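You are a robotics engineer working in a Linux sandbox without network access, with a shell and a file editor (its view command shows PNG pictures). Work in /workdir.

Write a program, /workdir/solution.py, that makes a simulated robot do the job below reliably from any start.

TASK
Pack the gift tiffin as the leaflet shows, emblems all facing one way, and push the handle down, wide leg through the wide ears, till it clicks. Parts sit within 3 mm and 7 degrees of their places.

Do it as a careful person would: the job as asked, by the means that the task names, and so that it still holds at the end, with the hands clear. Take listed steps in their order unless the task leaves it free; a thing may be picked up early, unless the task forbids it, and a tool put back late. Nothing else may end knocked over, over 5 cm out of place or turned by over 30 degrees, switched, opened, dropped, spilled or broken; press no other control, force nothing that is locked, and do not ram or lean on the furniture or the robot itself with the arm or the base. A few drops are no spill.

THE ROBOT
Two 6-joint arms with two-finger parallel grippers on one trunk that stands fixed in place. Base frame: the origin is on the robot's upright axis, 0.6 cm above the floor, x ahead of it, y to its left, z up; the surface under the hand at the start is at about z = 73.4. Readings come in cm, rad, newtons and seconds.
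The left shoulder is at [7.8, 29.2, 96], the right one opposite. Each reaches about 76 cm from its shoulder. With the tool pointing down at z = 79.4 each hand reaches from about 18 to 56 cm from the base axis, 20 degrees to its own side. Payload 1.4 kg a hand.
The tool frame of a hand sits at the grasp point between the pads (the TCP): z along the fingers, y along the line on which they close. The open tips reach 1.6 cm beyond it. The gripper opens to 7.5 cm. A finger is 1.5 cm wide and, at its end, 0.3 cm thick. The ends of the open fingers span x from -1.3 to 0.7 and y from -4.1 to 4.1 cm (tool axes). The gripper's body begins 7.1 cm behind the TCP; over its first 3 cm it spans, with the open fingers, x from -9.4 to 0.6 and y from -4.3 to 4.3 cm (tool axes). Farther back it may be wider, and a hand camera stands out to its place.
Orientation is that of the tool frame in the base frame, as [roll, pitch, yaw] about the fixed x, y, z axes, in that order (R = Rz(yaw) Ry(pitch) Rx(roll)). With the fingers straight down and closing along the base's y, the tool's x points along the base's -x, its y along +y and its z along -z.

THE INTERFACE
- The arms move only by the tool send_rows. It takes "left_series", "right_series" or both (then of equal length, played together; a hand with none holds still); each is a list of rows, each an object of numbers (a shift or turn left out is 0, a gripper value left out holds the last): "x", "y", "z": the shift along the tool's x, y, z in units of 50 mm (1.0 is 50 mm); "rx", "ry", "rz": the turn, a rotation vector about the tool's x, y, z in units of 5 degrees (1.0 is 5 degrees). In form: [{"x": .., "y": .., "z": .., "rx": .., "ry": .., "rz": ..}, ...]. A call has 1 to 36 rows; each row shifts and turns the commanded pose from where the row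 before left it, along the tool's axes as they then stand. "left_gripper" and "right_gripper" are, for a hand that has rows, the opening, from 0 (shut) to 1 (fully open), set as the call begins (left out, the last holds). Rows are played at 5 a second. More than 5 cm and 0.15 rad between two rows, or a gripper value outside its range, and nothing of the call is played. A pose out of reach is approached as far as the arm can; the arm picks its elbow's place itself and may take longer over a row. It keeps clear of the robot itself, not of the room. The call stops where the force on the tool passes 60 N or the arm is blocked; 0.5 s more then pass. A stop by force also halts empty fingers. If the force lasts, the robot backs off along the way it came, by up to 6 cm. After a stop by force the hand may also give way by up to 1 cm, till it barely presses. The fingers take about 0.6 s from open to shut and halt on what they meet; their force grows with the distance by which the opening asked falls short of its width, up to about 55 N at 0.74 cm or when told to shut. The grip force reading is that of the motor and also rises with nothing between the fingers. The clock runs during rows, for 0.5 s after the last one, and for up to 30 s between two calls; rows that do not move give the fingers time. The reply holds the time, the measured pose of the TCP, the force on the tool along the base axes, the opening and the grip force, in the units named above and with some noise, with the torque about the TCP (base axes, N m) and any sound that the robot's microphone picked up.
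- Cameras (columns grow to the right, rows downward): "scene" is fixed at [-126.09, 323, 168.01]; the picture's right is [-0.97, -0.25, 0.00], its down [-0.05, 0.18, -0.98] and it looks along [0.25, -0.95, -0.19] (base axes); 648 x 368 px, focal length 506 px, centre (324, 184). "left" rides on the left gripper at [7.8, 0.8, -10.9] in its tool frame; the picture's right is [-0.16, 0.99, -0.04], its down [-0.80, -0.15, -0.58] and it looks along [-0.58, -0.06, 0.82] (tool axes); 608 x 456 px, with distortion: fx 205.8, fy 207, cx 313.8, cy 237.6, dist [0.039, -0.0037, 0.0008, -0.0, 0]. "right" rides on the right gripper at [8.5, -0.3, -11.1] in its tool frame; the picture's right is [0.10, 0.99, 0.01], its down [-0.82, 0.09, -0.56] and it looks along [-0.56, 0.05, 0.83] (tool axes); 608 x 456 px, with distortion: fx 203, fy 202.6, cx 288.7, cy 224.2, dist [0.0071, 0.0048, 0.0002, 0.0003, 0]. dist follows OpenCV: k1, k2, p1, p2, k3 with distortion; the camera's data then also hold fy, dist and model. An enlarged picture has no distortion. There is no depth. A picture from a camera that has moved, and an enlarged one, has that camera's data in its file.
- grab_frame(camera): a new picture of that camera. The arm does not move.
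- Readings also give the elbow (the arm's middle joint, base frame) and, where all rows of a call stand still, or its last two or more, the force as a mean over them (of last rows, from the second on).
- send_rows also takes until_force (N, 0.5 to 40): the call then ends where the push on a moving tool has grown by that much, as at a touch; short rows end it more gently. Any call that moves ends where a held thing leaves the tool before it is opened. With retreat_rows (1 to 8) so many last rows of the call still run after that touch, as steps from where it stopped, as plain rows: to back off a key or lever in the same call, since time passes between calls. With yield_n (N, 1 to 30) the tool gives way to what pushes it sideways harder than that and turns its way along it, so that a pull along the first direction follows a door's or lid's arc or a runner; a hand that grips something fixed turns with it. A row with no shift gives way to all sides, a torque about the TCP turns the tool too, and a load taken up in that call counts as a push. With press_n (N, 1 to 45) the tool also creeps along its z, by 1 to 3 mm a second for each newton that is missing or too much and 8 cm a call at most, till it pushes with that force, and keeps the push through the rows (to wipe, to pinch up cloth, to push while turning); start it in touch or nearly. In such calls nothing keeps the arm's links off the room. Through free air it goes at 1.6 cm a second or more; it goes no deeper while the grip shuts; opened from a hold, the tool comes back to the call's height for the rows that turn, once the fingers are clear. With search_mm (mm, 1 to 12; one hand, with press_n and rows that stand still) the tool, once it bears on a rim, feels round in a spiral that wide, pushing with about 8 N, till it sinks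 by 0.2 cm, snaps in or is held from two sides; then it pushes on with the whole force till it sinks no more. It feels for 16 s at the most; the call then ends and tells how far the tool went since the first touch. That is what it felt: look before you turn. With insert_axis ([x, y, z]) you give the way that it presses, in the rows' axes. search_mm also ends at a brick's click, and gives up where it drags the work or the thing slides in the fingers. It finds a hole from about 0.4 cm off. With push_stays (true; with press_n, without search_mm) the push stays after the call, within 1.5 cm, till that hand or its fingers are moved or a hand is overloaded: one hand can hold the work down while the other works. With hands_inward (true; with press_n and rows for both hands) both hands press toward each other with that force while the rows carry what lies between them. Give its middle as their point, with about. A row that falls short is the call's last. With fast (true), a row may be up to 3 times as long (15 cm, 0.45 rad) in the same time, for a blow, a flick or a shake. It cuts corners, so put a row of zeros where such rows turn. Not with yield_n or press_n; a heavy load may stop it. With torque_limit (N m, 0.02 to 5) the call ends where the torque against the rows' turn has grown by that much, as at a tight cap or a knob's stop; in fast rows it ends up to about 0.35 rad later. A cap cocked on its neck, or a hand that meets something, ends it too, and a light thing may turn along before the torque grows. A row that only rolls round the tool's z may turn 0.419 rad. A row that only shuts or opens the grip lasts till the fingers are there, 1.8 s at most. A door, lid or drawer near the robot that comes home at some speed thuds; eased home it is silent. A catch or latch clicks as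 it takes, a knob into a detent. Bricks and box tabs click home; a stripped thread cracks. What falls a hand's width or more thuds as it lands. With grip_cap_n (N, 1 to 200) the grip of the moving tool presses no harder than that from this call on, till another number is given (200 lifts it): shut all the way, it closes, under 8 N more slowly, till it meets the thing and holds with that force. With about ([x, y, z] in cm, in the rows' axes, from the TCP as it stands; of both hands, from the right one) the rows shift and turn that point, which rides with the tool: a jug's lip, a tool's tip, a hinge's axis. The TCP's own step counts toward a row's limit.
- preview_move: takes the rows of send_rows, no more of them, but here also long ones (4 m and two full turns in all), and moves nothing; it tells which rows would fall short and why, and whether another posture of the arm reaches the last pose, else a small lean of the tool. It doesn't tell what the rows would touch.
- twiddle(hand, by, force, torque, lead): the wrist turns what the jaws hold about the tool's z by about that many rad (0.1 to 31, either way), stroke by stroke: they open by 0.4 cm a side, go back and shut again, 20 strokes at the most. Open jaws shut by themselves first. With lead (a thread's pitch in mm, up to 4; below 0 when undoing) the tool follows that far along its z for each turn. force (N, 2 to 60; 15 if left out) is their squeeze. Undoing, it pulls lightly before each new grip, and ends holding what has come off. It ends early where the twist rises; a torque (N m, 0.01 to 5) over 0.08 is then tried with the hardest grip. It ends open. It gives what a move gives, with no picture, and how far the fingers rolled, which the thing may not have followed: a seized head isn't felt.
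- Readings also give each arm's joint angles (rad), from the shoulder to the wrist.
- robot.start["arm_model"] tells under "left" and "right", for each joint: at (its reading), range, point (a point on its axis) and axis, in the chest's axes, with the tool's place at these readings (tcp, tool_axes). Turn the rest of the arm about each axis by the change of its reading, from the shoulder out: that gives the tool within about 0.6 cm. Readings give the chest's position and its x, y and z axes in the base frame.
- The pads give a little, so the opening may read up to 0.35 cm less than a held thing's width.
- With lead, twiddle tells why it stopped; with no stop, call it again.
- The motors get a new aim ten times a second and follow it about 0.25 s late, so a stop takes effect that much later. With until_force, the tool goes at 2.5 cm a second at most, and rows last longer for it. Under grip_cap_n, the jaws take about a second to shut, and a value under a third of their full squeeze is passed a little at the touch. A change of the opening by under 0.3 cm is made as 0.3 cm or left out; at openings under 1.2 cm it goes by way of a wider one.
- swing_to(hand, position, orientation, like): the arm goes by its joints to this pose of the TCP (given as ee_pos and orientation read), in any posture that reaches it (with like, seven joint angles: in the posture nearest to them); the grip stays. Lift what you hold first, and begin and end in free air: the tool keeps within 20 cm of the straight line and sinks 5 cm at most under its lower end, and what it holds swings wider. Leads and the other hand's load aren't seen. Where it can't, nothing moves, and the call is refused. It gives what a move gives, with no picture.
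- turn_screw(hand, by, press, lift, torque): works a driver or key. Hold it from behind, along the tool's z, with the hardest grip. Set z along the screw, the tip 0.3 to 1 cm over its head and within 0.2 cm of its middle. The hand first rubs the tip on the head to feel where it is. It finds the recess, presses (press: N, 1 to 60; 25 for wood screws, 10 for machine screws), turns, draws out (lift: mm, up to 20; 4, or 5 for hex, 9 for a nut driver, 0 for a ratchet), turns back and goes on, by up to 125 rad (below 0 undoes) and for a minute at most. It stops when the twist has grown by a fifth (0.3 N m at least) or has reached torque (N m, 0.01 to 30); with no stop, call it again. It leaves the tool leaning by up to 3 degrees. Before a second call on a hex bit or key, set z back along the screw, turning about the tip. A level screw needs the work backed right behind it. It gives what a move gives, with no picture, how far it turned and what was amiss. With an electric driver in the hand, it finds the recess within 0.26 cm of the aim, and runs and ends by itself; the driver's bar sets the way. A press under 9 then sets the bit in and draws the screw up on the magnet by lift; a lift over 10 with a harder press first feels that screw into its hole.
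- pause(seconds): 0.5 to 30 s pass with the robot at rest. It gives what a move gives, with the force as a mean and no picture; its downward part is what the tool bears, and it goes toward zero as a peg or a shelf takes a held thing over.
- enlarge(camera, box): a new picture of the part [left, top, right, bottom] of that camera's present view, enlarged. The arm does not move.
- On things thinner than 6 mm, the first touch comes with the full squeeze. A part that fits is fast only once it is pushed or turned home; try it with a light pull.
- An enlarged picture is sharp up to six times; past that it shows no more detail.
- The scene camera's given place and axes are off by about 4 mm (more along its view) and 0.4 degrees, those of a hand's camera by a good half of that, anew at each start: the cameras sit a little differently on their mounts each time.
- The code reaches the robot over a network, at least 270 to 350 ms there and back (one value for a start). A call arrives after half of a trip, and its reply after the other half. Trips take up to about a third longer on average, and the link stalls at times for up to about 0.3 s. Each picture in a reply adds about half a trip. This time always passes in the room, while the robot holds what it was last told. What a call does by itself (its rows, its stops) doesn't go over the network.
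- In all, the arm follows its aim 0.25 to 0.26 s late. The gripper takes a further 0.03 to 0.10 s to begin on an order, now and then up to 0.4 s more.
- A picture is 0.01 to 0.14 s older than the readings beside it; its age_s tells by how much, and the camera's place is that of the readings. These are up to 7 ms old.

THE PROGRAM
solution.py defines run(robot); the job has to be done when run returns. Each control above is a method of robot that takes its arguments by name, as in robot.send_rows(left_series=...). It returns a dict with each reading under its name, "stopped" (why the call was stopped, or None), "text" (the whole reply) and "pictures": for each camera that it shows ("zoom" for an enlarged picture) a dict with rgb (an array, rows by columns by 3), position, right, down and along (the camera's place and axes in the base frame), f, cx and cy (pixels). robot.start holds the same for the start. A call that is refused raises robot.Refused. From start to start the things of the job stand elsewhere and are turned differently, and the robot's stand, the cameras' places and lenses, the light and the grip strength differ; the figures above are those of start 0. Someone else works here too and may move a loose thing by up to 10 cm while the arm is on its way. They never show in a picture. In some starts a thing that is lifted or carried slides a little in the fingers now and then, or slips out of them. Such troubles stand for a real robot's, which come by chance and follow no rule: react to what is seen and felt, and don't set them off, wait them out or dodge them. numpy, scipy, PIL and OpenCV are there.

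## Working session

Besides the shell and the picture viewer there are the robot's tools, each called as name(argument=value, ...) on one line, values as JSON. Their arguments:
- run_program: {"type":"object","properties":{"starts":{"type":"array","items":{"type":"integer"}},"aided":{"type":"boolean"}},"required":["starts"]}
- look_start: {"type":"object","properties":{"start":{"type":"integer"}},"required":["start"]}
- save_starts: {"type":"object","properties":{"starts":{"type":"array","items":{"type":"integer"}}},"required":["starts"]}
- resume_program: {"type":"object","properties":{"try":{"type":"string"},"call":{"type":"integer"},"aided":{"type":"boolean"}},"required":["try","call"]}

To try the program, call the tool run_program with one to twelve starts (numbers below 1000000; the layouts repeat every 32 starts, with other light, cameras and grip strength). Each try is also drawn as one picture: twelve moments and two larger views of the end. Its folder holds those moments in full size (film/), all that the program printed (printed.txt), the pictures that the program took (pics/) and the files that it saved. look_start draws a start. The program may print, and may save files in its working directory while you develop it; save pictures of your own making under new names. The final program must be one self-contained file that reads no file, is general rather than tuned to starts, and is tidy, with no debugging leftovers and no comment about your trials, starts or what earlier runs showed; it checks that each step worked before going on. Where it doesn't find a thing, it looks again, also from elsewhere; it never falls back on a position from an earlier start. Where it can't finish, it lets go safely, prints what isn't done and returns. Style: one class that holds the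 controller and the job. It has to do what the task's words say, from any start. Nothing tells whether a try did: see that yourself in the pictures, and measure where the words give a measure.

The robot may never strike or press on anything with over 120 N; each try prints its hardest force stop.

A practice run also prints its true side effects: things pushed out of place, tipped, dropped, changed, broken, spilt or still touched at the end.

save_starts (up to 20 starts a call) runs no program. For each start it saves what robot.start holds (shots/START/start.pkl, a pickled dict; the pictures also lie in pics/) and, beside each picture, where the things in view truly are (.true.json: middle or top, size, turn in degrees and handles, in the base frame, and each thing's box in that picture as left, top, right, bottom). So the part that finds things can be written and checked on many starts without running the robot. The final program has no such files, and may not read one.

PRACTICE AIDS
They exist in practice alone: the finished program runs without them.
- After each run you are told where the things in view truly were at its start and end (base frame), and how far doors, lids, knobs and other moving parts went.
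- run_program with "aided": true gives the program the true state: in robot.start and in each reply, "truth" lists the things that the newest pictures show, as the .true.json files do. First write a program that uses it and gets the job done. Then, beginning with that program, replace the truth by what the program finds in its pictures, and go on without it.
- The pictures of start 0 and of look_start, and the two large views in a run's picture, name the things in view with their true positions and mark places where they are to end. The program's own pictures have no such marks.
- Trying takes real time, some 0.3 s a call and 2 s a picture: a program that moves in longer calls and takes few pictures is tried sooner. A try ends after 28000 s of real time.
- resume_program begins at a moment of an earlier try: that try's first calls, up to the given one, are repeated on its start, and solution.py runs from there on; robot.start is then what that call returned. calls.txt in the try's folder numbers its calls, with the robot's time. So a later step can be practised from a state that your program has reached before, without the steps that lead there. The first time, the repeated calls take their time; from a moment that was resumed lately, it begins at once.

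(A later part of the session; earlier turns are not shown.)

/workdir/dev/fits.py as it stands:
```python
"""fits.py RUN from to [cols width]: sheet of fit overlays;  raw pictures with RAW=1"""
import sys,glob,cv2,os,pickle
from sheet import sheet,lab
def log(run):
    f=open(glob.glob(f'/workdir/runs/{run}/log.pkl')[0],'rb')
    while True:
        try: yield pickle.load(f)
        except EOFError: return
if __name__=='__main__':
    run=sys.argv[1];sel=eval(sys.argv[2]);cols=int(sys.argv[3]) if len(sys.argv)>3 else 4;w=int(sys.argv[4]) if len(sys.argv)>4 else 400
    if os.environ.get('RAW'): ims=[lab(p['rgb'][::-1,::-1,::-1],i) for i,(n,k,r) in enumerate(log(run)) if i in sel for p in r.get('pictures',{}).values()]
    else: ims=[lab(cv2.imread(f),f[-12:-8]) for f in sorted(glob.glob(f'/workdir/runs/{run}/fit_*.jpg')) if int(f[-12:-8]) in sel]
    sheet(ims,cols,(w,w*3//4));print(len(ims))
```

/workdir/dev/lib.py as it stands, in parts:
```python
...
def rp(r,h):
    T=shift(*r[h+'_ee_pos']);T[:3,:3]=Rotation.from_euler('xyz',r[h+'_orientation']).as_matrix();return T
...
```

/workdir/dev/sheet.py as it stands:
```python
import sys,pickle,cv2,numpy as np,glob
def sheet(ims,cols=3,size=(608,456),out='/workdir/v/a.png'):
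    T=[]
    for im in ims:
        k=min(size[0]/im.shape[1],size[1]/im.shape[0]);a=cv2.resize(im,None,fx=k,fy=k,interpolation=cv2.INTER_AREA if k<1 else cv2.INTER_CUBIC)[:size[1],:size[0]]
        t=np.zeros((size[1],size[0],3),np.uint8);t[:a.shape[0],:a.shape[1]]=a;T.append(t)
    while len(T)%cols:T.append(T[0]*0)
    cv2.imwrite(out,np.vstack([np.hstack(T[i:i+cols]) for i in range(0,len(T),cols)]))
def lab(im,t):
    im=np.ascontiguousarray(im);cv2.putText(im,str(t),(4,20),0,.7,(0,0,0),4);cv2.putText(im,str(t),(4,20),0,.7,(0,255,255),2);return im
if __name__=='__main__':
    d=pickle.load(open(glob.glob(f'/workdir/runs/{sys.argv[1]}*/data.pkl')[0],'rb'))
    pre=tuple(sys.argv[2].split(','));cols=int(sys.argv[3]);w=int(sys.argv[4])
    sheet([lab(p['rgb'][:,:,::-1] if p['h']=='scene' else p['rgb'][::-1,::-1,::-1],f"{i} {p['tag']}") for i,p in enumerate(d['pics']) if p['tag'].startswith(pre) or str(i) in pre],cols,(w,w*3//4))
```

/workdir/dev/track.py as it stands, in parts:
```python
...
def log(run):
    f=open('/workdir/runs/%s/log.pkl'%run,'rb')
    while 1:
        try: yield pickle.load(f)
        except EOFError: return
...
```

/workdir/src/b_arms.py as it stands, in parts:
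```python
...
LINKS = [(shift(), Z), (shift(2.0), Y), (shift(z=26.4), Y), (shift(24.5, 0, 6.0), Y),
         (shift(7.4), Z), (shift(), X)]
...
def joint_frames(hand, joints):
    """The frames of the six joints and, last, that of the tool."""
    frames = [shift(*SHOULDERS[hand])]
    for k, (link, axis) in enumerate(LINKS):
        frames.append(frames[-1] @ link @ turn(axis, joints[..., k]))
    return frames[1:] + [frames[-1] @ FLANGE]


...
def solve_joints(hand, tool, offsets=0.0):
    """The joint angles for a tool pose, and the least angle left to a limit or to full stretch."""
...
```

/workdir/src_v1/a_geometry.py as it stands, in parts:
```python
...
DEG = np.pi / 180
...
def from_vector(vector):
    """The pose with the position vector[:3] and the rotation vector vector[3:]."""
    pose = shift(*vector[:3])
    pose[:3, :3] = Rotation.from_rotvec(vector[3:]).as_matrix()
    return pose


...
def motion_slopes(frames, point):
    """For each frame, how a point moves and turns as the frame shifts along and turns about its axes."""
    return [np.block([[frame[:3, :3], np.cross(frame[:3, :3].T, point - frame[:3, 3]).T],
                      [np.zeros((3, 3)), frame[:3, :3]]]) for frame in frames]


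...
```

```bash
cd /workdir && cat build.sh dev/harness.py dev/st.py dev/ed.py dev/sum.sh; ls runs | tail -30; ls dev
```

```text
#!/bin/sh
# build.sh [dev [state.pkl]]
cd /workdir
cat src/*.py > solution.py
[ "$1" = dev ] && cat dev/harness.py >> solution.py
[ -n "$2" ] && python3 - "$2" <<'P' >> solution.py
import sys,zlib,base64
print("RESUME = %d, %r"%(int(sys.argv[1][-8:-4]),base64.b64encode(zlib.compress(open(sys.argv[1],'rb').read()))))
P
python3 -c "import ast;ast.parse(open('solution.py').read())"; wc solution.py


# ================================================================ DEV HARNESS
import pickle as _pk, time as _time, traceback as _tb, os as _os, sys as _sys
np.set_printoptions(precision=2, suppress=True, linewidth=200)
_KEY = {"deep tin": "deep", "first choco tub": "choco", "second choco tub": "choco", "yellow tin": "yellow", "cheese tub": "cheese",
        "red tin": "red", "jam tub": "jam", "lid": "lid", "handle": "handle"}
_H = Record(n=0, truth=[], clock=0.0, pic=0, job=None, fits=[], depth=0)


def _f(v, d=2):
    return "[" + " ".join(("%." + str(d) + "f") % x for x in np.ravel(v)) + "]"


def _say(*a):
    with open("trace.txt", "a") as f:
        print("%4d %4.0f" % (_H.n, _H.clock), " " * _H.depth, *a, file=f)


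class _Proxy:
    def __init__(s, robot):
        s.r, s.start, s.Refused = robot, robot.start, robot.Refused
        s.f = open("log.pkl", "wb") if "offline" not in vars(robot) else None
        s.keep("start", {}, robot.start)

    def keep(s, name, k, r):
        if s.f:
            _pk.dump((name, k, r), s.f)
            s.f.flush()
        _H.clock = r.get("clock", _H.clock)
        if r.get("pictures"):
            _H.truth = r.get("truth") or []
            if isinstance(_H.truth, dict):
                _H.truth = _H.truth.get("things", [])

    def __getattr__(s, name):
        def call(**k):
            _H.n += 1
            try:
                r = getattr(s.r, name)(**k)
            except s.Refused as e:
                s.keep(name, k, {"refused": str(e)})
                raise
            s.keep(name, k, r)
            for l in r.get("text", "").split("\n"):
                if "heard" in l or "out of reach" in l or "stopped" in l:
                    _say("!!", l[:200])
            return r
        return call


def _true(thing, pose):
    c = [t for t in _H.truth if _KEY[thing.name] in t["name"] and "stand" not in t["name"]]
    if not c:
        return ""
    h = thing.shape.height
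    mid = apply(pose, [0, 0, h / 2 * _H.job.scale])[0]
    t = min(c, key=lambda t: norm(t["centre"] - mid))
    e = "" if thing.shape.turns is None else " dyaw %.1f" % ((yaw_of(pose) / DEG - t["yaw"] + 180) % 360 - 180)
    return "ERR" + _f(mid - t["centre"]) + e + (" tilt %s" % t["tilt"] if t.get("tilt") else "")


def _wrap(name, after=None, before=None, deep=0):
    if not hasattr(TiffinPacker, name):
        return
    old = getattr(TiffinPacker, name)

    def new(self, *a, **k):
        _H.job = self
        if before:
            before(self, *a, **k)
        _H.depth += deep
        try:
            r = old(self, *a, **k)
        except Exception as e:
            if not hasattr(e, "said"):
                e.said = 1
                _say("RAISE in", name, e, "" if isinstance(e, RuntimeError) else _tb.format_exc())
            raise
        finally:
            _H.depth -= deep
        if after:
            after(self, r, *a, **k)
        return r
    setattr(TiffinPacker, name, new)


_fit_shape = fit_shape


def fit_shape(view, shape, guesses, reach, lean, above, halves=(0,), **k):
    fit = _fit_shape(view, shape, guesses, reach, lean, above, halves, **k)
    _H.fit = fit
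    if halves:
        im = (255 * (view.rgb[:, :, ::-1] / max(np.percentile(view.rgb, 99), 100)).clip(0, 1) ** .7 * (.75 + .25 * view.clear[..., None])).astype(np.uint8)
        im = np.ascontiguousarray(im)
        e = outline(view, shape, fit.pose, above)
        z = view.focal / e.seen[:, 2].clip(3)
        o, s = nearest_edges(view, e, max(1.5, .04 * z.mean()))
        for u, g, c in zip(e.pixels, (s > 0) & (abs(o) < np.maximum(.06 * z, 1.4)), pixels_at(view.clear, e.pixels)):
            cv2.circle(im, tuple(int(x) for x in np.rint(u * 16).clip(-1e6, 1e6)), 20, (255, 128, 0) if not c else (0, 255, 0) if g else (0, 0, 255), -1, cv2.LINE_AA, 4)
        _H.pic += 1
        cv2.imwrite("fit_%04d_%03d.jpg" % (_H.n, _H.pic), im[::-1, ::-1])
    return fit


def _ps(P):
    return _f(P[:3, 3]) + " y%.1f l%.1f" % (yaw_of(P) / DEG, lean_of(P) / DEG)


def _fs():
    f = _H.fit
    return "sup %.2f sh %.2f" % (f.support, f.shown) + (" lead %.0f" % (f.merit - f.rival.merit) if hasattr(f, "rival") else "")


def _save(self, *a, **k):
    d = {k: v for k, v in vars(self).items() if k != "robot"}
    for arm in self.arms:
        arm.lens.rgb = arm.lens.image = None
    shapes = {id(v): n for n, v in globals().items() if isinstance(v, Record) and n.isupper() and n[0] != "_"}
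    with open("state_%04d.pkl" % _H.n, "wb") as f:
        p = _pk.Pickler(f)
        p.persistent_id = lambda o: shapes.get(id(o))
        p.dump(d)


_wrap("measure", lambda s, r, view, thing, *a, **k: _say("see" if r else "NOT", view.arm.name[0], thing.name, _fs(), *([
    "#%d" % thing.spot, _ps(thing.pose), "mf %.0f/%d s%.3f t%.2f" % (s.misfit, len(s.sightings), s.scale, s.table), _true(thing, thing.pose)] if r else [])))
_wrap("measure_load", lambda s, r, view, *a, **k: _say("load", view.arm.load.name, _fs(), _ps(view.arm.load.pose), "moved",
      _f(difference(view.arm.hold, _H.hold) / [1, 1, 1, DEG, DEG, DEG]), "w%.2f" % s.width(view.arm), _true(view.arm.load, view.arm.load.pose)),
      lambda s, view, *a, **k: setattr(_H, "hold", view.arm.hold))
_wrap("settle", lambda s, r, arm, goal, *a, **k: _say("settled in", _H.n - _H.n0, _f(s.miss(arm, goal) / [1, 1, 1, DEG, DEG, DEG]), "F", _f(s.reading[arm.name + "_ft_force"], 0)),
      lambda s, *a, **k: setattr(_H, "n0", _H.n))
_wrap("step", lambda s, r, arm, goal, *a, **k: _say("   .", _f(s.miss(arm, goal) / [1, 1, 1, DEG, DEG, DEG]), "z%.1f" % goal[2, 3], "F", _f(s.reading[arm.name + "_ft_force"], 0), "w%.2f" % s.width(arm)))
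_wrap("travel", lambda s, r, arm, goal, *a, **k: _say("went", arm.name[0], _f(goal[:3, 3], 1), "q", _f(arm.wanted), "miss", _f(s.miss(arm, goal) / [1, 1, 1, DEG, DEG, DEG], 1)))
_wrap("pick", None, lambda s, thing, plan, room: _say("PICK", thing.name, plan.arm.name, "cost %.1f tilt %.0f" % (plan.cost, 180 - lean_of(thing.pose @ plan.grasp) / DEG), "to", _ps(plan.goal)), 1)
_wrap("choose_site", lambda s, r: _say("SITE", _ps(r), "model", _f(s.model[:2], 3), *[_f(s.model[a.columns] * ([1e3] * 6 + [1e4] * 6 + [10] * 6 + [1e3] * 3), 0) for a in s.arms]))
def _rel(s, thing):
    t = [[t for t in _H.truth if _KEY[x.name] in t["name"] and "stand" not in t["name"]] for x in (thing, s.base)]
    if not all(t):
        return ""
    a = min(t[0], key=lambda t: norm(t["centre"] - apply(thing.pose, [0, 0, thing.shape.height / 2])[0]))
    return "TRUE" + _f(np.subtract(a["centre"], t[1][0]["centre"])[:2], 1) + " dz%.1f y%.0f t%s" % (a["foot_top_z"][0] - t[1][0]["foot_top_z"][0] - thing.level * s.scale, a["yaw"] - t[1][0]["yaw"], a["tilt"])


_wrap("is_seated", lambda s, r, thing: _say("SEATED" if r else "UNSEATED", thing.name, _f(difference(thing.pose, s.seat_of(thing))[:3]), "yaw %.1f lean %.1f" % ((yaw_of(thing.pose) - yaw_of(s.base.pose)) / DEG, lean_of(thing.pose) / DEG), _rel(s, thing)))
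_wrap("follow", lambda s, r, arm, *a, **k: "press" in [f.name for f in _tb.extract_stack(limit=5)] and _say("push", _f(s.miss(arm, s.aim(arm)) / [1, 1, 1, DEG, DEG, DEG]), _f(s.reading[arm.name + "_ft_force"], 0)))


def _count(s):
    _H.troubles = getattr(_H, "troubles", 0) + 1
    if _H.troubles > MAX_TROUBLES:
        raise SystemExit


MAX_TROUBLES = 8
_wrap("recover", None, _count)
_wrap("advance", None, _save)
for _n in "search put_down stack thread press let_go recover inspect slide nudge set_aside".split():
    _wrap(_n, None, lambda s, *a, _n=_n, **k: _say(_n.upper()), 1)
for _n in "bring look route send follow advance".split():
    _wrap(_n)
def _tints(s, r):
    _H.truth = [t for c in ("scene",) for t in s.robot.grab_frame(camera=c).get("truth", [])]
    print("FOUND", *["%s%s%s" % (t.name[:3], _f(t.pose[:2, 3], 0), "" if t.shape.turns is None else "%.0f/%.0f" % (yaw_of(t.pose) / DEG, t.lead)) for t in s.things], "calls", _H.n, "mf %.0f/%d" % (s.misfit, len(s.sightings)))
    if SURVEY_ONLY:
        raise SystemExit


SURVEY_ONLY = False
_wrap("tell_apart", _tints)
_run = run
RESUME = None


def run(robot):
    proxy = _Proxy(robot)
    t = _time.process_time()
    try:
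        if RESUME:
            job = TiffinPacker.__new__(TiffinPacker)
            u = _pk.Unpickler(__import__("io").BytesIO(__import__("zlib").decompress(__import__("base64").b64decode(RESUME[1]))))
            u.persistent_load = lambda n: globals()[n]
            vars(job).update(u.load(), robot=proxy)
            _H.n = RESUME[0]
            TiffinPacker.seat_camera = lambda s, arm: None
            job.pack()
        else:
            _run(proxy)
    except SystemExit:
        return
    except Exception:
        print("EXC", repr(_sys.exc_info()[1]), [(f.name, f.lineno) for f in _tb.extract_tb(_sys.exc_info()[2]) if f.name != "new"])
    _say("END cpu %.0f" % (_time.process_time() - t))
from lib import *
from fits import log
import lib
def state(run,call):
    f=[f for f in sorted(glob.glob(f'/workdir/runs/{run}/state_*.pkl')) if int(f[-8:-4])<=call][-1]
    job=TiffinPacker.__new__(TiffinPacker);u=pickle.Unpickler(open(f,'rb'));u.persistent_load=lambda n:vars(lib)[n];vars(job).update(u.load());return job
def view_at(job,L,call):
    n,k,r=L[call];arm=job.arms[k['camera']=='right'];job.reading=[r for n,k,r in L[:call] if 'clock' in r][-1]
    job.robot=Record(enlarge=lambda **k:r);return job.picture(arm)
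def sub(p,*pairs):
    import glob
    p=glob.glob('/workdir/src/'+p+'*.py')[0] if len(p)==1 else '/workdir/'+p
    s=open(p).read()
    for a,b in zip(pairs[::2],pairs[1::2]):
        if isinstance(a,tuple):
            assert s.count(a[0])==1,(a,s.count(a[0]))
            i=s.index(a[0]);j=s.index(a[1],i+1) if a[1] else len(s);s=s[:i]+b+s[j:]
        else:
            assert s.count(a)==1,(a,s.count(a));s=s.replace(a,b)
    open(p,'w').write(s)
#!/bin/sh
# sum.sh RUNGLOB [pattern]
for d in runs/$1; do echo "== $d"; grep "${2:-SEATED\|RAISE\|!!\|NUDGE\|SLIDE\|SET_ASIDE}" $d/trace.txt | grep -v "heard: snap" | sed 's/  */ /g; s/ yaw [^ ]* lean 0.0 / /; s/choco //' | cut -c1-${W:-120}; done
020_start2
020_start21
020_start27
020_start30
021_start0
021_start11
021_start2
021_start27
022_start3
022_start4
022_start5
022_start6
023_start10
023_start12
023_start13
023_start14
023_start15
023_start6
023_start7
023_start9
024_start14
024_start16
024_start17
024_start18
024_start20
024_start22
024_start23
024_start24
025_start24
026_start24
bias.py
cal.py
cal2.py
cal3.py
cand.py
col.py
col2.pkl
col2.py
col3.py
cover.py
ctl.py
dbg.py
dims.pkl
e1.py
e2.py
e3.py
e4.py
e5.py
e6.py
e7.py
e8.py
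ed.py
fit1.py
fit2.py
fit3.py
fit3b.py
fits.pkl
fits.py
fits2.pkl
fits3.pkl
harness.py
kin.py
lay.py
lib.py
lidcal.py
po.py
press.py
press2.py
sheet.py
shove.py
simplan.py
slides.py
st.py
stiff.py
sum.sh
track.py
vis0.py
```

```bash
cd /workdir && ls runs/024_start24/state_* runs/024_start18/state_* runs/024_start20/state_* runs/024_start23/state_* | tr '\n' ' '; echo; grep -n "lid" runs/024_start24/trace.txt | tail -12 | cut -c1-170; cat dev/press2.py; cat dev/lib.py; cat dev/track.py
```

```text
runs/024_start18/state_0002.pkl runs/024_start18/state_0055.pkl runs/024_start18/state_0081.pkl runs/024_start18/state_0083.pkl runs/024_start18/state_0109.pkl runs/024_start18/state_0128.pkl runs/024_start18/state_0130.pkl runs/024_start18/state_0135.pkl runs/024_start18/state_0162.pkl runs/024_start18/state_0186.pkl runs/024_start18/state_0189.pkl runs/024_start18/state_0217.pkl runs/024_start18/state_0242.pkl runs/024_start18/state_0244.pkl runs/024_start18/state_0271.pkl runs/024_start18/state_0311.pkl runs/024_start20/state_0002.pkl runs/024_start20/state_0038.pkl runs/024_start20/state_0070.pkl runs/024_start20/state_0072.pkl runs/024_start20/state_0099.pkl runs/024_start20/state_0126.pkl runs/024_start20/state_0128.pkl runs/024_start20/state_0156.pkl runs/024_start20/state_0182.pkl runs/024_start20/state_0184.pkl runs/024_start20/state_0217.pkl runs/024_start20/state_0249.pkl runs/024_start20/state_0254.pkl runs/024_start20/state_0281.pkl runs/024_start20/state_0300.pkl runs/024_start20/state_0318.pkl runs/024_start20/state_0351.pkl runs/024_start20/state_0385.pkl runs/024_start20/state_0419.pkl runs/024_start20/state_0453.pkl runs/024_start20/state_0488.pkl runs/024_start20/state_0523.pkl runs/024_start23/state_0002.pkl runs/024_start23/state_0063.pkl runs/024_start23/state_0082.pkl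 runs/024_start23/state_0111.pkl runs/024_start23/state_0133.pkl runs/024_start23/state_0152.pkl runs/024_start23/state_0154.pkl runs/024_start23/state_0180.pkl runs/024_start23/state_0182.pkl runs/024_start23/state_0209.pkl runs/024_start23/state_0234.pkl runs/024_start23/state_0236.pkl runs/024_start23/state_0262.pkl runs/024_start23/state_0295.pkl runs/024_start23/state_0297.pkl runs/024_start23/state_0326.pkl runs/024_start23/state_0365.pkl runs/024_start24/state_0002.pkl runs/024_start24/state_0062.pkl runs/024_start24/state_0088.pkl runs/024_start24/state_0090.pkl runs/024_start24/state_0122.pkl runs/024_start24/state_0124.pkl runs/024_start24/state_0146.pkl runs/024_start24/state_0170.pkl runs/024_start24/state_0172.pkl runs/024_start24/state_0195.pkl runs/024_start24/state_0222.pkl runs/024_start24/state_0224.pkl runs/024_start24/state_0249.pkl runs/024_start24/state_0286.pkl 
9:  12    9   see l lid sup 0.95 sh 1.00 #6 [42.99 22.02 73.81] y0.0 l0.0 mf 6/7 s0.993 t73.84 ERR[0.69 -0.28 -0.24]
20:  23   43  see l lid sup 0.97 sh 1.00 #6 [41.79 21.75 74.58] y2.4 l0.1 mf 28/13 s0.965 t74.58 ERR[-0.51 -0.55 0.48]
28:  32   64  see r lid sup 0.89 sh 1.00 #6 [42.09 21.80 74.67] y2.8 l0.0 mf 39/17 s0.964 t74.67 ERR[-0.21 -0.50 0.57]
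278: 224  507  PICK lid left cost 1.7 tilt 20 to [35.82 50.85 89.31] y-49.8 l0.0
280: 227  518   see l lid sup 0.99 sh 1.00 #6 [42.25 22.03 74.06] y3.3 l0.1 mf 121/58 s0.978 t74.11 ERR[-0.05 -0.27 -0.02]
282: 229  521   see l lid sup 0.99 sh 1.00 #6 [42.24 22.02 74.04] y3.3 l0.2 mf 122/59 s0.979 t74.10 ERR[-0.06 -0.28 -0.04]
290: 236  534   load lid sup 0.99 sh 0.73 [42.34 22.03 79.80] y3.1 l0.7 moved [-0.04 -0.04 0.01 0.09 0.37 -0.03] w1.98 ERR[0.06 -0.17 0.03]
293: 238  540   load lid sup 0.97 sh 0.73 [35.51 51.04 93.77] y50.0 l0.6 moved [0.00 0.00 0.00 -0.00 -0.00 0.00] w1.98 ERR[0.32 -0.17 -0.10] tilt 1
298: 241  545   load lid sup 0.99 sh 0.74 [35.70 50.95 91.67] y49.7 l0.4 moved [0.00 -0.00 0.00 -0.00 0.00 -0.00] w1.98 ERR[0.31 -0.16 -0.10]
308: 249  559   see l lid sup 0.94 sh 1.00 #18 [35.70 50.83 89.55] y50.0 l0.9 mf 124/62 s0.978 t74.10 ERR[0.29 -0.29 -0.03] tilt 1
309: 249  559  SEATED lid [-0.10 0.01 0.32] yaw 100.0 lean 0.9 TRUE[-0.1 0.1] dz0.2 y23 t1
from lib import *
from track import log
for run in sys.argv[1:]:
    L=[(k,{a:b for a,b in r.items() if a!='pictures'}) for n,k,r in log(run) if n=='send_rows']
    for i,(k,r) in enumerate(L):
        if 'snap' in r.get('text',''):
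            h='left' if 'left_series' in k else 'right';j=i
            while L[j-1][1][h+'_ft_force'][2]>6: j-=1
            T0=rp(L[j-1][1],h);q0=solve_joints(h,T0)[0];R=turn(Z,-q0[0])[:3,:3];print(run,q0,overhangs(h,q0))
            for k,r in L[j:i+2]:
                T=rp(r,h);print((R@(apply(T,[0,0,TIP])-apply(T0,[0,0,TIP]))[0]).round(2),((solve_joints(h,T)[0]-q0)*1000).round(),(R@r[h+'_ft_force']).round(),(R@r[h+'_torque']).round(2),r[h+'_gripper_width'])
import glob
for f in sorted(glob.glob('/workdir/src/*.py')): exec(compile(open(f).read(),f,'exec'))
import pickle,json,time,sys
from sheet import sheet,lab
np.set_printoptions(precision=3,suppress=True,linewidth=170)
def cam_of(p):
    C=shift(*p['position']);C[:3,:3]=Rotation.from_matrix(np.c_[p['right'],p['down'],p['along']]).as_matrix();return C
def undist(p,k=1):
    K=np.array([[p['f'],0,p['cx']-.5],[0,p['fy'],p['cy']-.5],[0,0,1]]);K2=np.array([[p['f']*k,0,p['cx']*k-.5],[0,p['f']*k,p['cy']*k-.5],[0,0,1]])
    m=cv2.initUndistortRectifyMap(K,np.array(p['dist'],float),None,K2,(608*k,456*k),cv2.CV_32FC1)
    return {**p,'rgb':cv2.remap(p['rgb'],*m,cv2.INTER_CUBIC),'f':p['f']*k,'cx':p['cx']*k,'cy':p['cy']*k}
def draw(v,shape,M,above=-9,k=1,im=None,flip=True):
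    if im is None:
        im=(255*(v.rgb[:,:,::-1]/max(np.percentile(v.rgb,99),100)).clip(0,1)**.7*(.75+.25*v.clear[...,None])).astype(np.uint8)
        im=cv2.resize(im,None,fx=k,fy=k,interpolation=cv2.INTER_CUBIC)
    e=outline(v,shape,M,above);z=v.focal/e.seen[:,2];o,s=nearest_edges(v,e,max(1.5,.04*z.mean()))
    for u,g,c in zip(e.pixels,(s>0)&(abs(o)<np.maximum(.06*z,1.4)),pixels_at(v.clear,e.pixels)):
        cv2.circle(im,tuple(np.rint(((u+.5)*k-.5)*16).astype(int).clip(-1e6,1e6).astype(int)),int(20*k**.5),(255,128,0) if not c else (0,255,0) if g else (0,0,255),-1,cv2.LINE_AA,4)
    return im[::-1,::-1] if flip else im
def rp(r,h):
    T=shift(*r[h+'_ee_pos']);T[:3,:3]=Rotation.from_euler('xyz',r[h+'_orientation']).as_matrix();return T
def shape_of(n): return DEEP_TIN if 'deep' in n else TUB if 'tub' in n else LID if 'lid' in n else HANDLE if 'handle' in n else FLAT_TIN
def true_pose(t): return shift(*t['centre'][:2],t['foot_top_z'][0])@turn(Z,t['yaw']*DEG)
import sys,pickle,numpy as np
def log(run):
    f=open('/workdir/runs/%s/log.pkl'%run,'rb')
    while 1:
        try: yield pickle.load(f)
        except EOFError: return
if __name__=='__main__':
    last=None
    for n,(name,k,r) in enumerate(log(sys.argv[1])):
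        T=r.get('truth') or []
        if isinstance(T,dict): T=T['things']
        if not r.get('pictures') or n<int(sys.argv[3]): continue
        s=[(t['name'][:4],t['centre'],t['yaw'],t['tilt']) for t in T if any(w in t['name'] for w in sys.argv[2].split(','))]
        s=' '.join('%s%s y%d t%s'%x for x in s)
        if s!=last: print(n,int(r.get('clock',0)),s)
        last=s
```

```bash
cd /workdir && ./build.sh dev runs/024_start24/state_0224.pkl && cd dev && export OMP_NUM_THREADS=1 OPENBLAS_NUM_THREADS=1 && python3 press2.py 024_start16 024_start24 024_start23
```

```text
    1861    11251 10029870 solution.py
024_start16 [-0.071  0.423 -0.249  1.338  0.008 -0.027] [ 0.    33.017 22.167 -3.003 -0.016 -0.029]
[-0.16 -0.01 -0.47] [ -0.  -6.  27. -19.  -0.  -0.] [6. 0. 9.] [ 0.   -0.03  0.05] 0.47
[-0.1  -0.05 -0.56] [ -2. -11.  37. -31.   1.  -2.] [ 3.  1. 13.] [ 0.09 -0.09  0.04] 0.47
[-0.04 -0.02 -0.62] [ -1. -14.  43. -39.   0.   1.] [ 0.  1. 16.] [ 0.03 -0.09  0.01] 0.47
[ 0.02 -0.06 -0.71] [ -3. -19.  53. -51.   3.  -1.] [ 0.  1. 23.] [ 0.06 -0.19 -0.03] 0.49
[ 0.28  0.07 -0.92] [ -2. -27.  71. -78.   7.   3.] [-2. -0. 26.] [ 0.07 -0.23 -0.03] 0.49
[ 0.34  0.06 -1.16] [ -3. -24.  77. -87.   8.   3.] [-2.  0. 27.] [ 0.09 -0.24  0.02] 0.49
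[ 1.47  0.15 -1.48] [   0.  -29.   94. -147.    7.    4.] [-2. -0. 27.] [ 0.18 -0.32  0.02] 0.49
[ 1.46  0.17 -1.54] [   0.  -36.  105. -157.    8.    2.] [-0.  0. 32.] [ 0.07 -0.45  0.03] 0.49
[ 2.94  0.27 -1.76] [  -1.  -27.  103. -212.   15.    3.] [-2. -1. 31.] [ 0.23 -0.52 -0.01] 0.47
[ 0.18 -0.12  1.55] [ -0.   1. -64.  51.  -7.   3.] [-7. -1. -3.] [ 0.04 -0.07 -0.02] 0.47
024_start24 [ 0.601  0.318 -0.105  1.198  0.017  0.037] [ 0.    32.943 24.695 -0.52  -0.433 -0.098]
[-0.12  0.03 -0.27] [  1.  -9.  23. -18.  -0.   1.] [ 4. -0. 10.] [-0.03 -0.02 -0.07] 0.55
[-0.11 -0.04 -0.33] [ -1. -10.  26. -21.  -0.   1.] [ 4. -0. 15.] [-0.03 -0.01 -0.05] 0.55
[-0.11  0.01 -0.42] [  0. -17.  39. -34.  -1.   2.] [ 1. -0. 19.] [ 0.01 -0.04 -0.03] 0.55
[-0.11  0.02 -0.5 ] [  1. -19.  45. -40.  -1.   3.] [-1.  0. 23.] [-0.02 -0.08 -0.03] 0.55
[-0.22 -0.01 -0.71] [ -0. -27.  63. -53.  -1.   2.] [-1. -0. 26.] [-0.03 -0.06 -0.01] 0.55
[-0.22 -0.05 -0.93] [ -1. -29.  75. -65.  -1.   1.] [-1.  0. 26.] [-0.06 -0.07 -0.07] 0.55
[-0.14 -0.07 -1.03] [ -2. -30.  80. -73.  -1.   2.] [-1. -0. 32.] [-0.07 -0.16 -0.06] 0.55
[ 0.76  0.04 -1.08] [   0.  -31.   84. -113.    2.    1.] [-1.  0. 35.] [-0.05 -0.17 -0.03] 0.55
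[ 1.07 -0.01 -1.14] [  -1.  -33.   90. -130.    1.    0.] [-0.  0. 41.] [ 0.02 -0.34 -0.05] 0.55
[-0.04  0.03  1.77] [ -0.  -5. -64.  62.   2.  -0.] [-6.  1. -3.] [-0.01 -0.07 -0.06] 0.55
024_start23 [ 0.675  0.352 -0.19   1.168 -0.013  0.111] [ 0.    35.752 26.64   1.492 -0.268 -0.062]
[ 0.09  0.05 -0.18] [  2. -12.  25. -27.  -1.   0.] [ 4.  0. 10.] [-0.04  0.12  0.05] 0.59
[ 0.2   0.04 -0.26] [  2.  -9.  23. -30.  -3.   1.] [-4.  0.  9.] [-0.03  0.11  0.05] 0.59
[ 0.55  0.03 -0.3 ] [  1. -12.  30. -50.  -1.   2.] [ 1. -0. 18.] [-0.05  0.22  0.05] 0.59
[ 0.61  0.02 -0.36] [  2. -22.  48. -69.  -3.   2.] [ 0.  0. 21.] [0.02 0.18 0.02] 0.59
[ 0.64 -0.08 -0.55] [ -1. -20.  53. -75.  -3.   2.] [-1.  0. 23.] [-0.04  0.15 -0.03] 0.59
[ 0.52 -0.06 -0.77] [ -1. -25.  69. -86.  -2.   1.] [-0. -0. 26.] [-0.01  0.16  0.  ] 0.59
[ 0.45 -0.01 -0.97] [  2. -30.  83. -97.  -5.   1.] [-5. -1. 26.] [0.04 0.02 0.07] 0.59
[ 0.26 -0.04  1.73] [ -2.   5. -74.  56.   1.   1.] [-7.  0. -4.] [-0.07 -0.05  0.  ] 0.59
```

resume_program(try="024_start24", call=224, aided=true)

```text
start 24: the program ran to its end; ended at 689 s after 92 calls; force stops 0; side effects: none; picture: runs/027_start24/film.png
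truly, at the start (base frame, cm): deep tiffin tin middle [60.5, 12.8, 77.9], turned 164.0 degrees; choco cookie tub middle [26.8, 14.9, 75.7], turned 100.0 degrees; choco cookie tub middle [52.3, 34.2, 75.7], turned 18.0 degrees; yellow tiffin tin middle [22.4, 69.1, 76.5], turned -14.0 degrees; cheese cookie tub middle [43.2, -13.7, 75.7], turned 170.0 degrees; red tiffin tin middle [31.3, 37.7, 76.5], turned 26.0 degrees; jam cookie tub middle [39.2, 5.8, 75.7], turned 174.0 degrees; tiffin lid middle [42.3, 22.3, 75.6], turned -72.0 degrees; tiffin handle middle [58.2, -2.0, 83.2], turned -64.0 degrees; handle stand middle [58.5, -1.9, 76.2], turned -64.0 degrees
truly, at the end (base frame, cm): deep tiffin tin middle [35.7, 51.1, 77.9], turned -50.0 degrees; choco cookie tub middle [35.9, 51.0, 76.2], turned -163.0 degrees; choco cookie tub middle [35.6, 51.0, 79.2], turned 55.0 degrees; yellow tiffin tin middle [35.6, 51.0, 83.4], turned -50.0 degrees; cheese cookie tub middle [35.7, 51.1, 83.3], turned -114.0 degrees; red tiffin tin middle [35.5, 51.0, 87.6], turned -50.0 degrees; jam cookie tub middle [35.6, 51.1, 87.5], turned -119.0 degrees; tiffin lid middle [35.5, 51.0, 90.8], turned -27.0 degrees; tiffin handle middle [35.7, 51.1, 87.6], turned -50.0 degrees; leaflet middle [63.5, 55.0, 87.6], turned -81.0 degrees
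The tiffin is packed.
```

```bash
cd /workdir && sed -n '28,140p' runs/027_start24/trace.txt | grep -v "  \. " | cut -c1-170
```

```text
 248  556   see l lid sup 0.96 sh 1.00 #18 [35.71 50.82 89.55] y49.9 l0.4 mf 127/62 s0.978 t74.10 ERR[0.22 -0.19 -0.02]
 248  556  SEATED lid [-0.13 0.07 0.34] yaw 100.0 lean 0.4 TRUE[0.0 0.0] dz0.2 y23 t0
 248  556  PRESS
 249  560   went l [35.8 50.9 96.2] q [0.60 0.36 -0.12 1.17 0.02 0.04] miss [-0.3 -0.2 0.1 -0.6 0.6 0.5]
 250  560   see l lid sup 0.97 sh 0.99 #18 [35.67 50.83 89.54] y49.9 l0.4 mf 127/63 s0.978 t74.10 ERR[0.18 -0.17 -0.03]
 255  570   settled in 4 [0.05 -0.00 0.06 -0.08 -0.21 0.34] F [4 2 2]
 257  573   push [0.03 0.04 -0.16 -0.16 -0.18 0.33] [3 1 2]
 258  575   push [0.03 0.01 -0.35 -0.22 -0.09 0.33] [2 1 9]
 259  576   push [-0.01 -0.02 -0.40 -0.09 0.13 0.26] [4 2 10]
 260  578   push [0.01 -0.07 -0.66 -0.15 0.23 0.26] [3 2 14]
 261  579   push [0.03 -0.04 -0.86 -0.39 0.61 0.31] [1 1 19]
 262  581   push [-0.02 -0.03 -1.08 -0.45 0.71 0.31] [0 -0 23]
 263  582   push [0.03 0.07 -1.27 -0.42 0.66 0.37] [-2 -1 25]
 264  584   push [0.11 0.12 -1.31 -0.42 0.66 0.37] [-1 -1 27]
 265  585   push [0.12 0.16 -1.43 -0.51 0.81 0.43] [-2 0 30]
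 266  588  PICK handle left cost 6.2 tilt 63 to [35.83 50.74 79.56] y-50.1 l0.0
 268  598   went l [52.3 -3.4 92.9] q [-0.89 0.93 -0.49 0.41 0.94 0.78] miss [0.1 0.1 -0.3 0.9 0.5 -0.2]
 269  598   see l handle sup 0.92 sh 0.97 lead 117 #8 [58.30 -2.13 74.98] y-64.0 l1.6 mf 129/64 s0.978 t74.09 ERR[-0.10 -0.24 -0.15] dyaw -0.0 tilt 2
 271  602   see l handle sup 0.93 sh 0.91 lead 113 #8 [58.29 -2.12 74.99] y-64.0 l1.5 mf 129/65 s0.978 t74.10 ERR[-0.10 -0.22 -0.14] dyaw 0.0 tilt 2
 272  604   settled in 1 [-0.07 0.11 -0.12 -0.09 0.51 -0.27] F [-8 10 0]
 274  608   settled in 1 [0.01 -0.02 0.03 -0.88 -0.15 -0.17] F [-9 9 0]
 279  616   load handle sup 0.88 sh 0.78 lead 122 [58.25 -2.36 80.98] y-64.5 l1.4 moved [-0.05 0.05 0.09 -0.06 -0.04 0.04] w1.88 ERR[-0.18 -0.40 0.04] dyaw -0.5 tilt 2
 279  616  THREAD
 280  624   went l [35.4 50.9 107.7] q [0.50 -0.49 0.70 0.29 -0.01 1.53] miss [0.2 0.1 -0.7 1.1 -1.6 -0.1]
 281  624   load handle sup 0.90 sh 0.78 lead 0 [35.61 50.61 93.17] y-50.1 l2.0 moved [0.00 0.00 -0.00 0.00 -0.00 -0.00] w1.88 ERR[0.24 -0.13 -0.36] dyaw -0.1 tilt 1
 281  624   see l red tin sup 0.88 sh 0.89 lead 0 #19 [35.59 50.95 85.01] y-50.0 l0.1 mf 133/66 s0.978 t74.10 ERR[0.10 -0.05 -0.24] dyaw -1.0
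 282  628   settled in 1 [-0.08 0.05 -0.15 0.02 -0.01 -0.07] F [2 2 2]
 283  628   load handle sup 0.89 sh 0.77 lead 0 [35.71 50.90 90.64] y-50.0 l0.2 moved [0.00 -0.00 0.00 0.00 0.00 -0.00] w1.88 ERR[0.23 -0.11 -0.29] dyaw -0.0 tilt 1
 283  628   see l red tin sup 0.88 sh 0.82 lead 0 #19 [35.64 50.99 85.01] y-49.9 l0.2 mf 136/67 s0.978 t74.10 ERR[0.14 -0.01 -0.24] dyaw -0.9
 285  633   settled in 2 [-0.03 -0.02 -0.04 -0.19 0.16 0.01] F [2 1 3]
 299  654   LET_GO
 302  658   see l handle sup 0.99 sh 0.82 lead 0 #20 [35.62 51.02 79.27] y-49.3 l1.0 mf 136/68 s0.978 t74.10 ERR[-0.06 -0.16 -0.27] dyaw 0.7 tilt 1
 302  658  SEATED handle [-0.08 0.03 -0.26] yaw 0.6 lean 1.0 TRUE[0.3 0.1] dz-0.2 y0 t1
 302  658  PRESS
 303  666   went l [35.6 50.7 99.0] q [0.60 0.35 -0.22 1.27 0.02 0.04] miss [-0.8 -0.5 0.2 -0.4 2.1 1.2]
 304  666   see l handle sup 0.98 sh 1.00 lead 0 #20 [35.94 51.06 79.32] y-49.8 l0.6 mf 137/69 s0.978 t74.09 ERR[0.18 -0.11 -0.21] dyaw 0.2 tilt 1
 310  678   settled in 5 [-0.04 -0.03 0.02 0.10 -0.21 0.10] F [2 2 2]
 312  681   push [0.06 0.07 -0.26 0.16 -0.30 0.10] [4 2 8]
 313  682   push [0.05 0.09 -0.48 -0.07 -0.04 0.14] [3 2 12]
 314  684   !! heard: snap
 314  684   push [0.05 0.06 -0.73 -0.17 0.23 0.10] [0 -0 17]
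 316  688  END cpu 10
```

```bash
cd /workdir && cat dev/stiff.py
```

```text
from lib import *
from fits import log
for run in sys.argv[1:]:
  D={'left':[],'right':[]}
  for i,(n,k,r) in enumerate(log(run)):
    if i==0: C={h:rp(r,h) for h in D}
    for h in D:
        if h+'_series' in k:
            for w in k[h+'_series']: C[h]=C[h]@from_vector(np.array([w.get(c,0) for c in('x','y','z','rx','ry','rz')])*([5]*3+[5*DEG]*3))
            if r['stopped']: C[h]=rp(r,h)
            q=solve_joints(h,rp(r,h))[0];F=joint_frames(h,q);S=motion_slopes(F,F[-1][:3,3]);J=np.transpose([S[j][:,3+a] for j,(_,a) in enumerate(LINKS)])
            D[h].append([solve_joints(h,C[h])[0]-q,-J.T@np.r_[np.array(r[h+'_ft_force'])/100,r[h+'_torque']]])
  for h in D:
    A=np.array(D[h])
    if len(A)>3: print(run,h,len(A),'K',np.array([A[:,1,j].std()/A[:,0,j].std() for j in range(6)]).round(0),'r',np.array([np.corrcoef(A[:,0,j],A[:,1,j])[0,1] for j in range(6)]).round(2),'sd',(A[:,0].std(0)*1e3).round(1),'mean',(A[:,0].mean(0)*1e3).round(1))
```

```bash
cd /workdir/dev && export OMP_NUM_THREADS=1 OPENBLAS_NUM_THREADS=1 && python3 stiff.py 024_start24 024_start16 024_start23 024_start17 024_start22
```

```text
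024_start24 left 212 K [251. 286. 261.  63.  35.  11.] r [-0.14  0.75  0.66 -0.31  0.3   0.52] sd [ 1.7  7.2  7.1 12.1  7.5  9.3] mean [ -1.1   7.3   1.3 -10.4  -0.5   1.2]
024_start24 right 4 K [185. 450. 150.  18.  34.  21.] r [ 0.53 -0.07  0.93  0.97 -0.78  0.63] sd [0.9 0.6 2.  5.5 3.1 9.2] mean [ 0.8  2.7 -2.3 -4.   1.9 -0.6]
024_start16 left 249 K [245. 291. 297.  60.  15.  10.] r [0.03 0.72 0.55 0.02 0.3  0.49] sd [ 2.   6.2  5.2 11.6 10.7  8.4] mean [ 0.1  4.1 -4.1 -2.9  2.9  0.6]
024_start16 right 4 K [ 81. 222. 534.  75.  48.  19.] r [ 0.53  0.02 -0.68  0.25 -0.74  0.82] sd [3.8 1.7 1.4 5.8 4.1 6.9] mean [-0.4  1.2 -2.4  0.5  2.4  4.4]
024_start23 left 119 K [150. 213. 275. 103.  14.  15.] r [ 0.17  0.5   0.28 -0.15  0.46  0.58] sd [1.6 5.2 4.9 8.6 8.3 5.4] mean [ 1.2  1.8 -1.5 -4.9 -0.9 -0.6]
024_start23 right 157 K [135. 288. 309.  73.  23.  18.] r [ 0.04  0.72  0.53 -0.15  0.06  0.41] sd [ 2.3  5.9  5.5 11.3  7.4  6.1] mean [ 1.7  0.3  2.4 -6.2 -0.4  0.6]
024_start17 left 153 K [ 70. 137. 208.  89.  21.  11.] r [ 0.19  0.54  0.15 -0.06  0.45  0.56] sd [3.3 5.1 5.  8.  6.1 6.8] mean [-0.9 -1.8  6.2 -7.6  0.3 -1. ]
024_start17 right 128 K [285. 180. 268.  92.  36.  12.] r [ 0.19  0.32  0.38 -0.22 -0.07  0.27] sd [1.7 5.4 5.  9.5 5.8 9.6] mean [-0.9 -1.7  3.2 -7.3  3.1 -4.4]
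024_start22 left 222 K [110. 246. 253.  67.  29.  13.] r [ 0.08  0.74  0.46 -0.1   0.23  0.33] sd [2.9 5.8 5.5 9.6 6.3 6.5] mean [ 1.4  5.2 -4.7 -2.  -0.8  0.8]
024_start22 right 4 K [81. 68. 25. 27. 26. 23.] r [ 0.32  0.75 -0.46  0.61 -0.89  0.68] sd [1.8 1.8 3.9 3.  6.  8.3] mean [-2.8 -0.4 -0.1 -5.5  4.7 -2.5]
```

```bash
cd /workdir/dev && export OMP_NUM_THREADS=1 OPENBLAS_NUM_THREADS=1 && cat > stiff2.py <<'E'
from lib import *
from track import log
import os
out=[]
for d in sorted(glob.glob('/workdir/runs/02[1-7]*')):
  run=os.path.basename(d);S={'left':[],'right':[]}
  for i,(n,k,r) in enumerate(log(run)):
    if i==0: C={h:rp(r,h) for h in S}
    for h in S:
        if h+'_series' in k and 'stopped' in r:
            for w in k[h+'_series']: C[h]=C[h]@from_vector(np.array([w.get(c,0) for c in('x','y','z','rx','ry','rz')])*([5]*3+[5*DEG]*3))
            if r['stopped']: C[h]=rp(r,h)
            S[h].append((solve_joints(h,C[h])[0],solve_joints(h,rp(r,h))[0],np.array(r[h+'_ft_force']),np.array(r[h+'_torque']),'snap' in r['text']))
  for h in S:
    for i,s in enumerate(S[h]):
        if s[4]:
            j=i
            while S[h][j-1][2][2]>6: j-=1
            out.append((run,h,S[h][j-1:i+1]))
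pickle.dump(out,open('presses.pkl','wb'))
E
python3 stiff2.py; cat > stiff3.py <<'E'
from lib import *
out=pickle.load(open('presses.pkl','rb'))
for run,h,S in out:
    if len(S)<6: continue
    E=[];T=[]
    for c,q,F,M,_ in S:
        Fr=joint_frames(h,q);Sl=motion_slopes(Fr,Fr[-1][:3,3]);J=np.transpose([Sl[j][:,3+a] for j,(_,a) in enumerate(LINKS)])
        E.append(c-q);T.append(-J.T@np.r_[F/100,M])
    E=np.array(E);T=np.array(T)
    print(run,h,len(S),'K',[round(1/np.polyfit(T[:,j],E[:,j],1)[0]) for j in (1,2,3)],'r',[round(np.corrcoef(T[:,j],E[:,j])[0,1],2) for j in (1,2,3)],'T3',T[:,3].round(1),'E3',(E[:,3]*1e3).round())
E
python3 stiff3.py
```

```text
021_start0 left 6 K [556, 248, -245] r [np.float64(0.85), np.float64(0.92), np.float64(-0.56)] T3 [ 0.4  1.1 -1.5  0.5 -0.5  0.3] E3 [  6.  -5.   6. -11.  -0.  -4.]
021_start2 left 7 K [362, 277, 79] r [np.float64(0.95), np.float64(0.94), np.float64(0.47)] T3 [ 0.7  0.7  0.4  0.2 -0.2 -0.4 -0. ] E3 [-11. -24. -29. -43. -44. -24. -27.]
022_start5 left 8 K [363, 316, 50] r [np.float64(0.95), np.float64(0.92), np.float64(0.88)] T3 [ 1.1  0.8  0.4  0.1 -0.2 -0.4  0.1 -0.2] E3 [ -5.  -9. -18. -25. -23. -31. -25. -43.]
023_start15 left 7 K [371, 228, 233] r [np.float64(0.96), np.float64(0.73), np.float64(0.55)] T3 [ 1.2  1.4  0.9  0.5  0.3 -0.6 -0.2] E3 [  0. -13.  -8. -11.  -7. -13. -18.]
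024_start16 left 10 K [338, 731, 57] r [np.float64(0.97), np.float64(0.64), np.float64(0.47)] T3 [-0.9  1.1  0.4 -0.3 -0.4 -0.8 -0.9 -0.5  0.2  0.1] E3 [-12. -21. -36. -51. -58. -64. -77. -30. -31.  -3.]
024_start18 right 6 K [325, 424, 127] r [np.float64(0.9), np.float64(0.49), np.float64(0.65)] T3 [ 1.1  1.2  0.1  0.2 -1.1 -0.4] E3 [-17. -26. -39. -27. -33. -47.]
024_start22 left 8 K [378, 277, 103] r [np.float64(0.97), np.float64(0.77), np.float64(0.67)] T3 [ 1.1  0.9  0.6 -0.9 -0.3 -0.4 -0.3 -0.1] E3 [  3.  -6.  -5. -10. -22. -20. -19. -27.]
024_start23 right 8 K [376, 355, -330] r [np.float64(0.94), np.float64(0.58), np.float64(-0.22)] T3 [ 1.8  1.  -1.   0.4  0.4  0.1  0.5 -0.5] E3 [-2. -4. -6.  1. 18. 17. 17. 21.]
024_start24 left 10 K [340, 411, 46] r [np.float64(0.97), np.float64(0.92), np.float64(0.82)] T3 [ 0.8  0.9  0.8  0.3 -0.2 -0.2 -0.2  0.   0.3  0.8] E3 [ -5. -15. -26. -27. -35. -34. -36. -39. -14.  -9.]
026_start24 left 10 K [376, 421, 59] r [np.float64(0.97), np.float64(0.85), np.float64(0.7)] T3 [-0.3  1.   0.5  0.3 -0.2 -0.4 -0.4 -0.2 -1.4  0.5] E3 [-16. -25. -21. -25. -34. -43. -46. -51. -54.  -5.]
```

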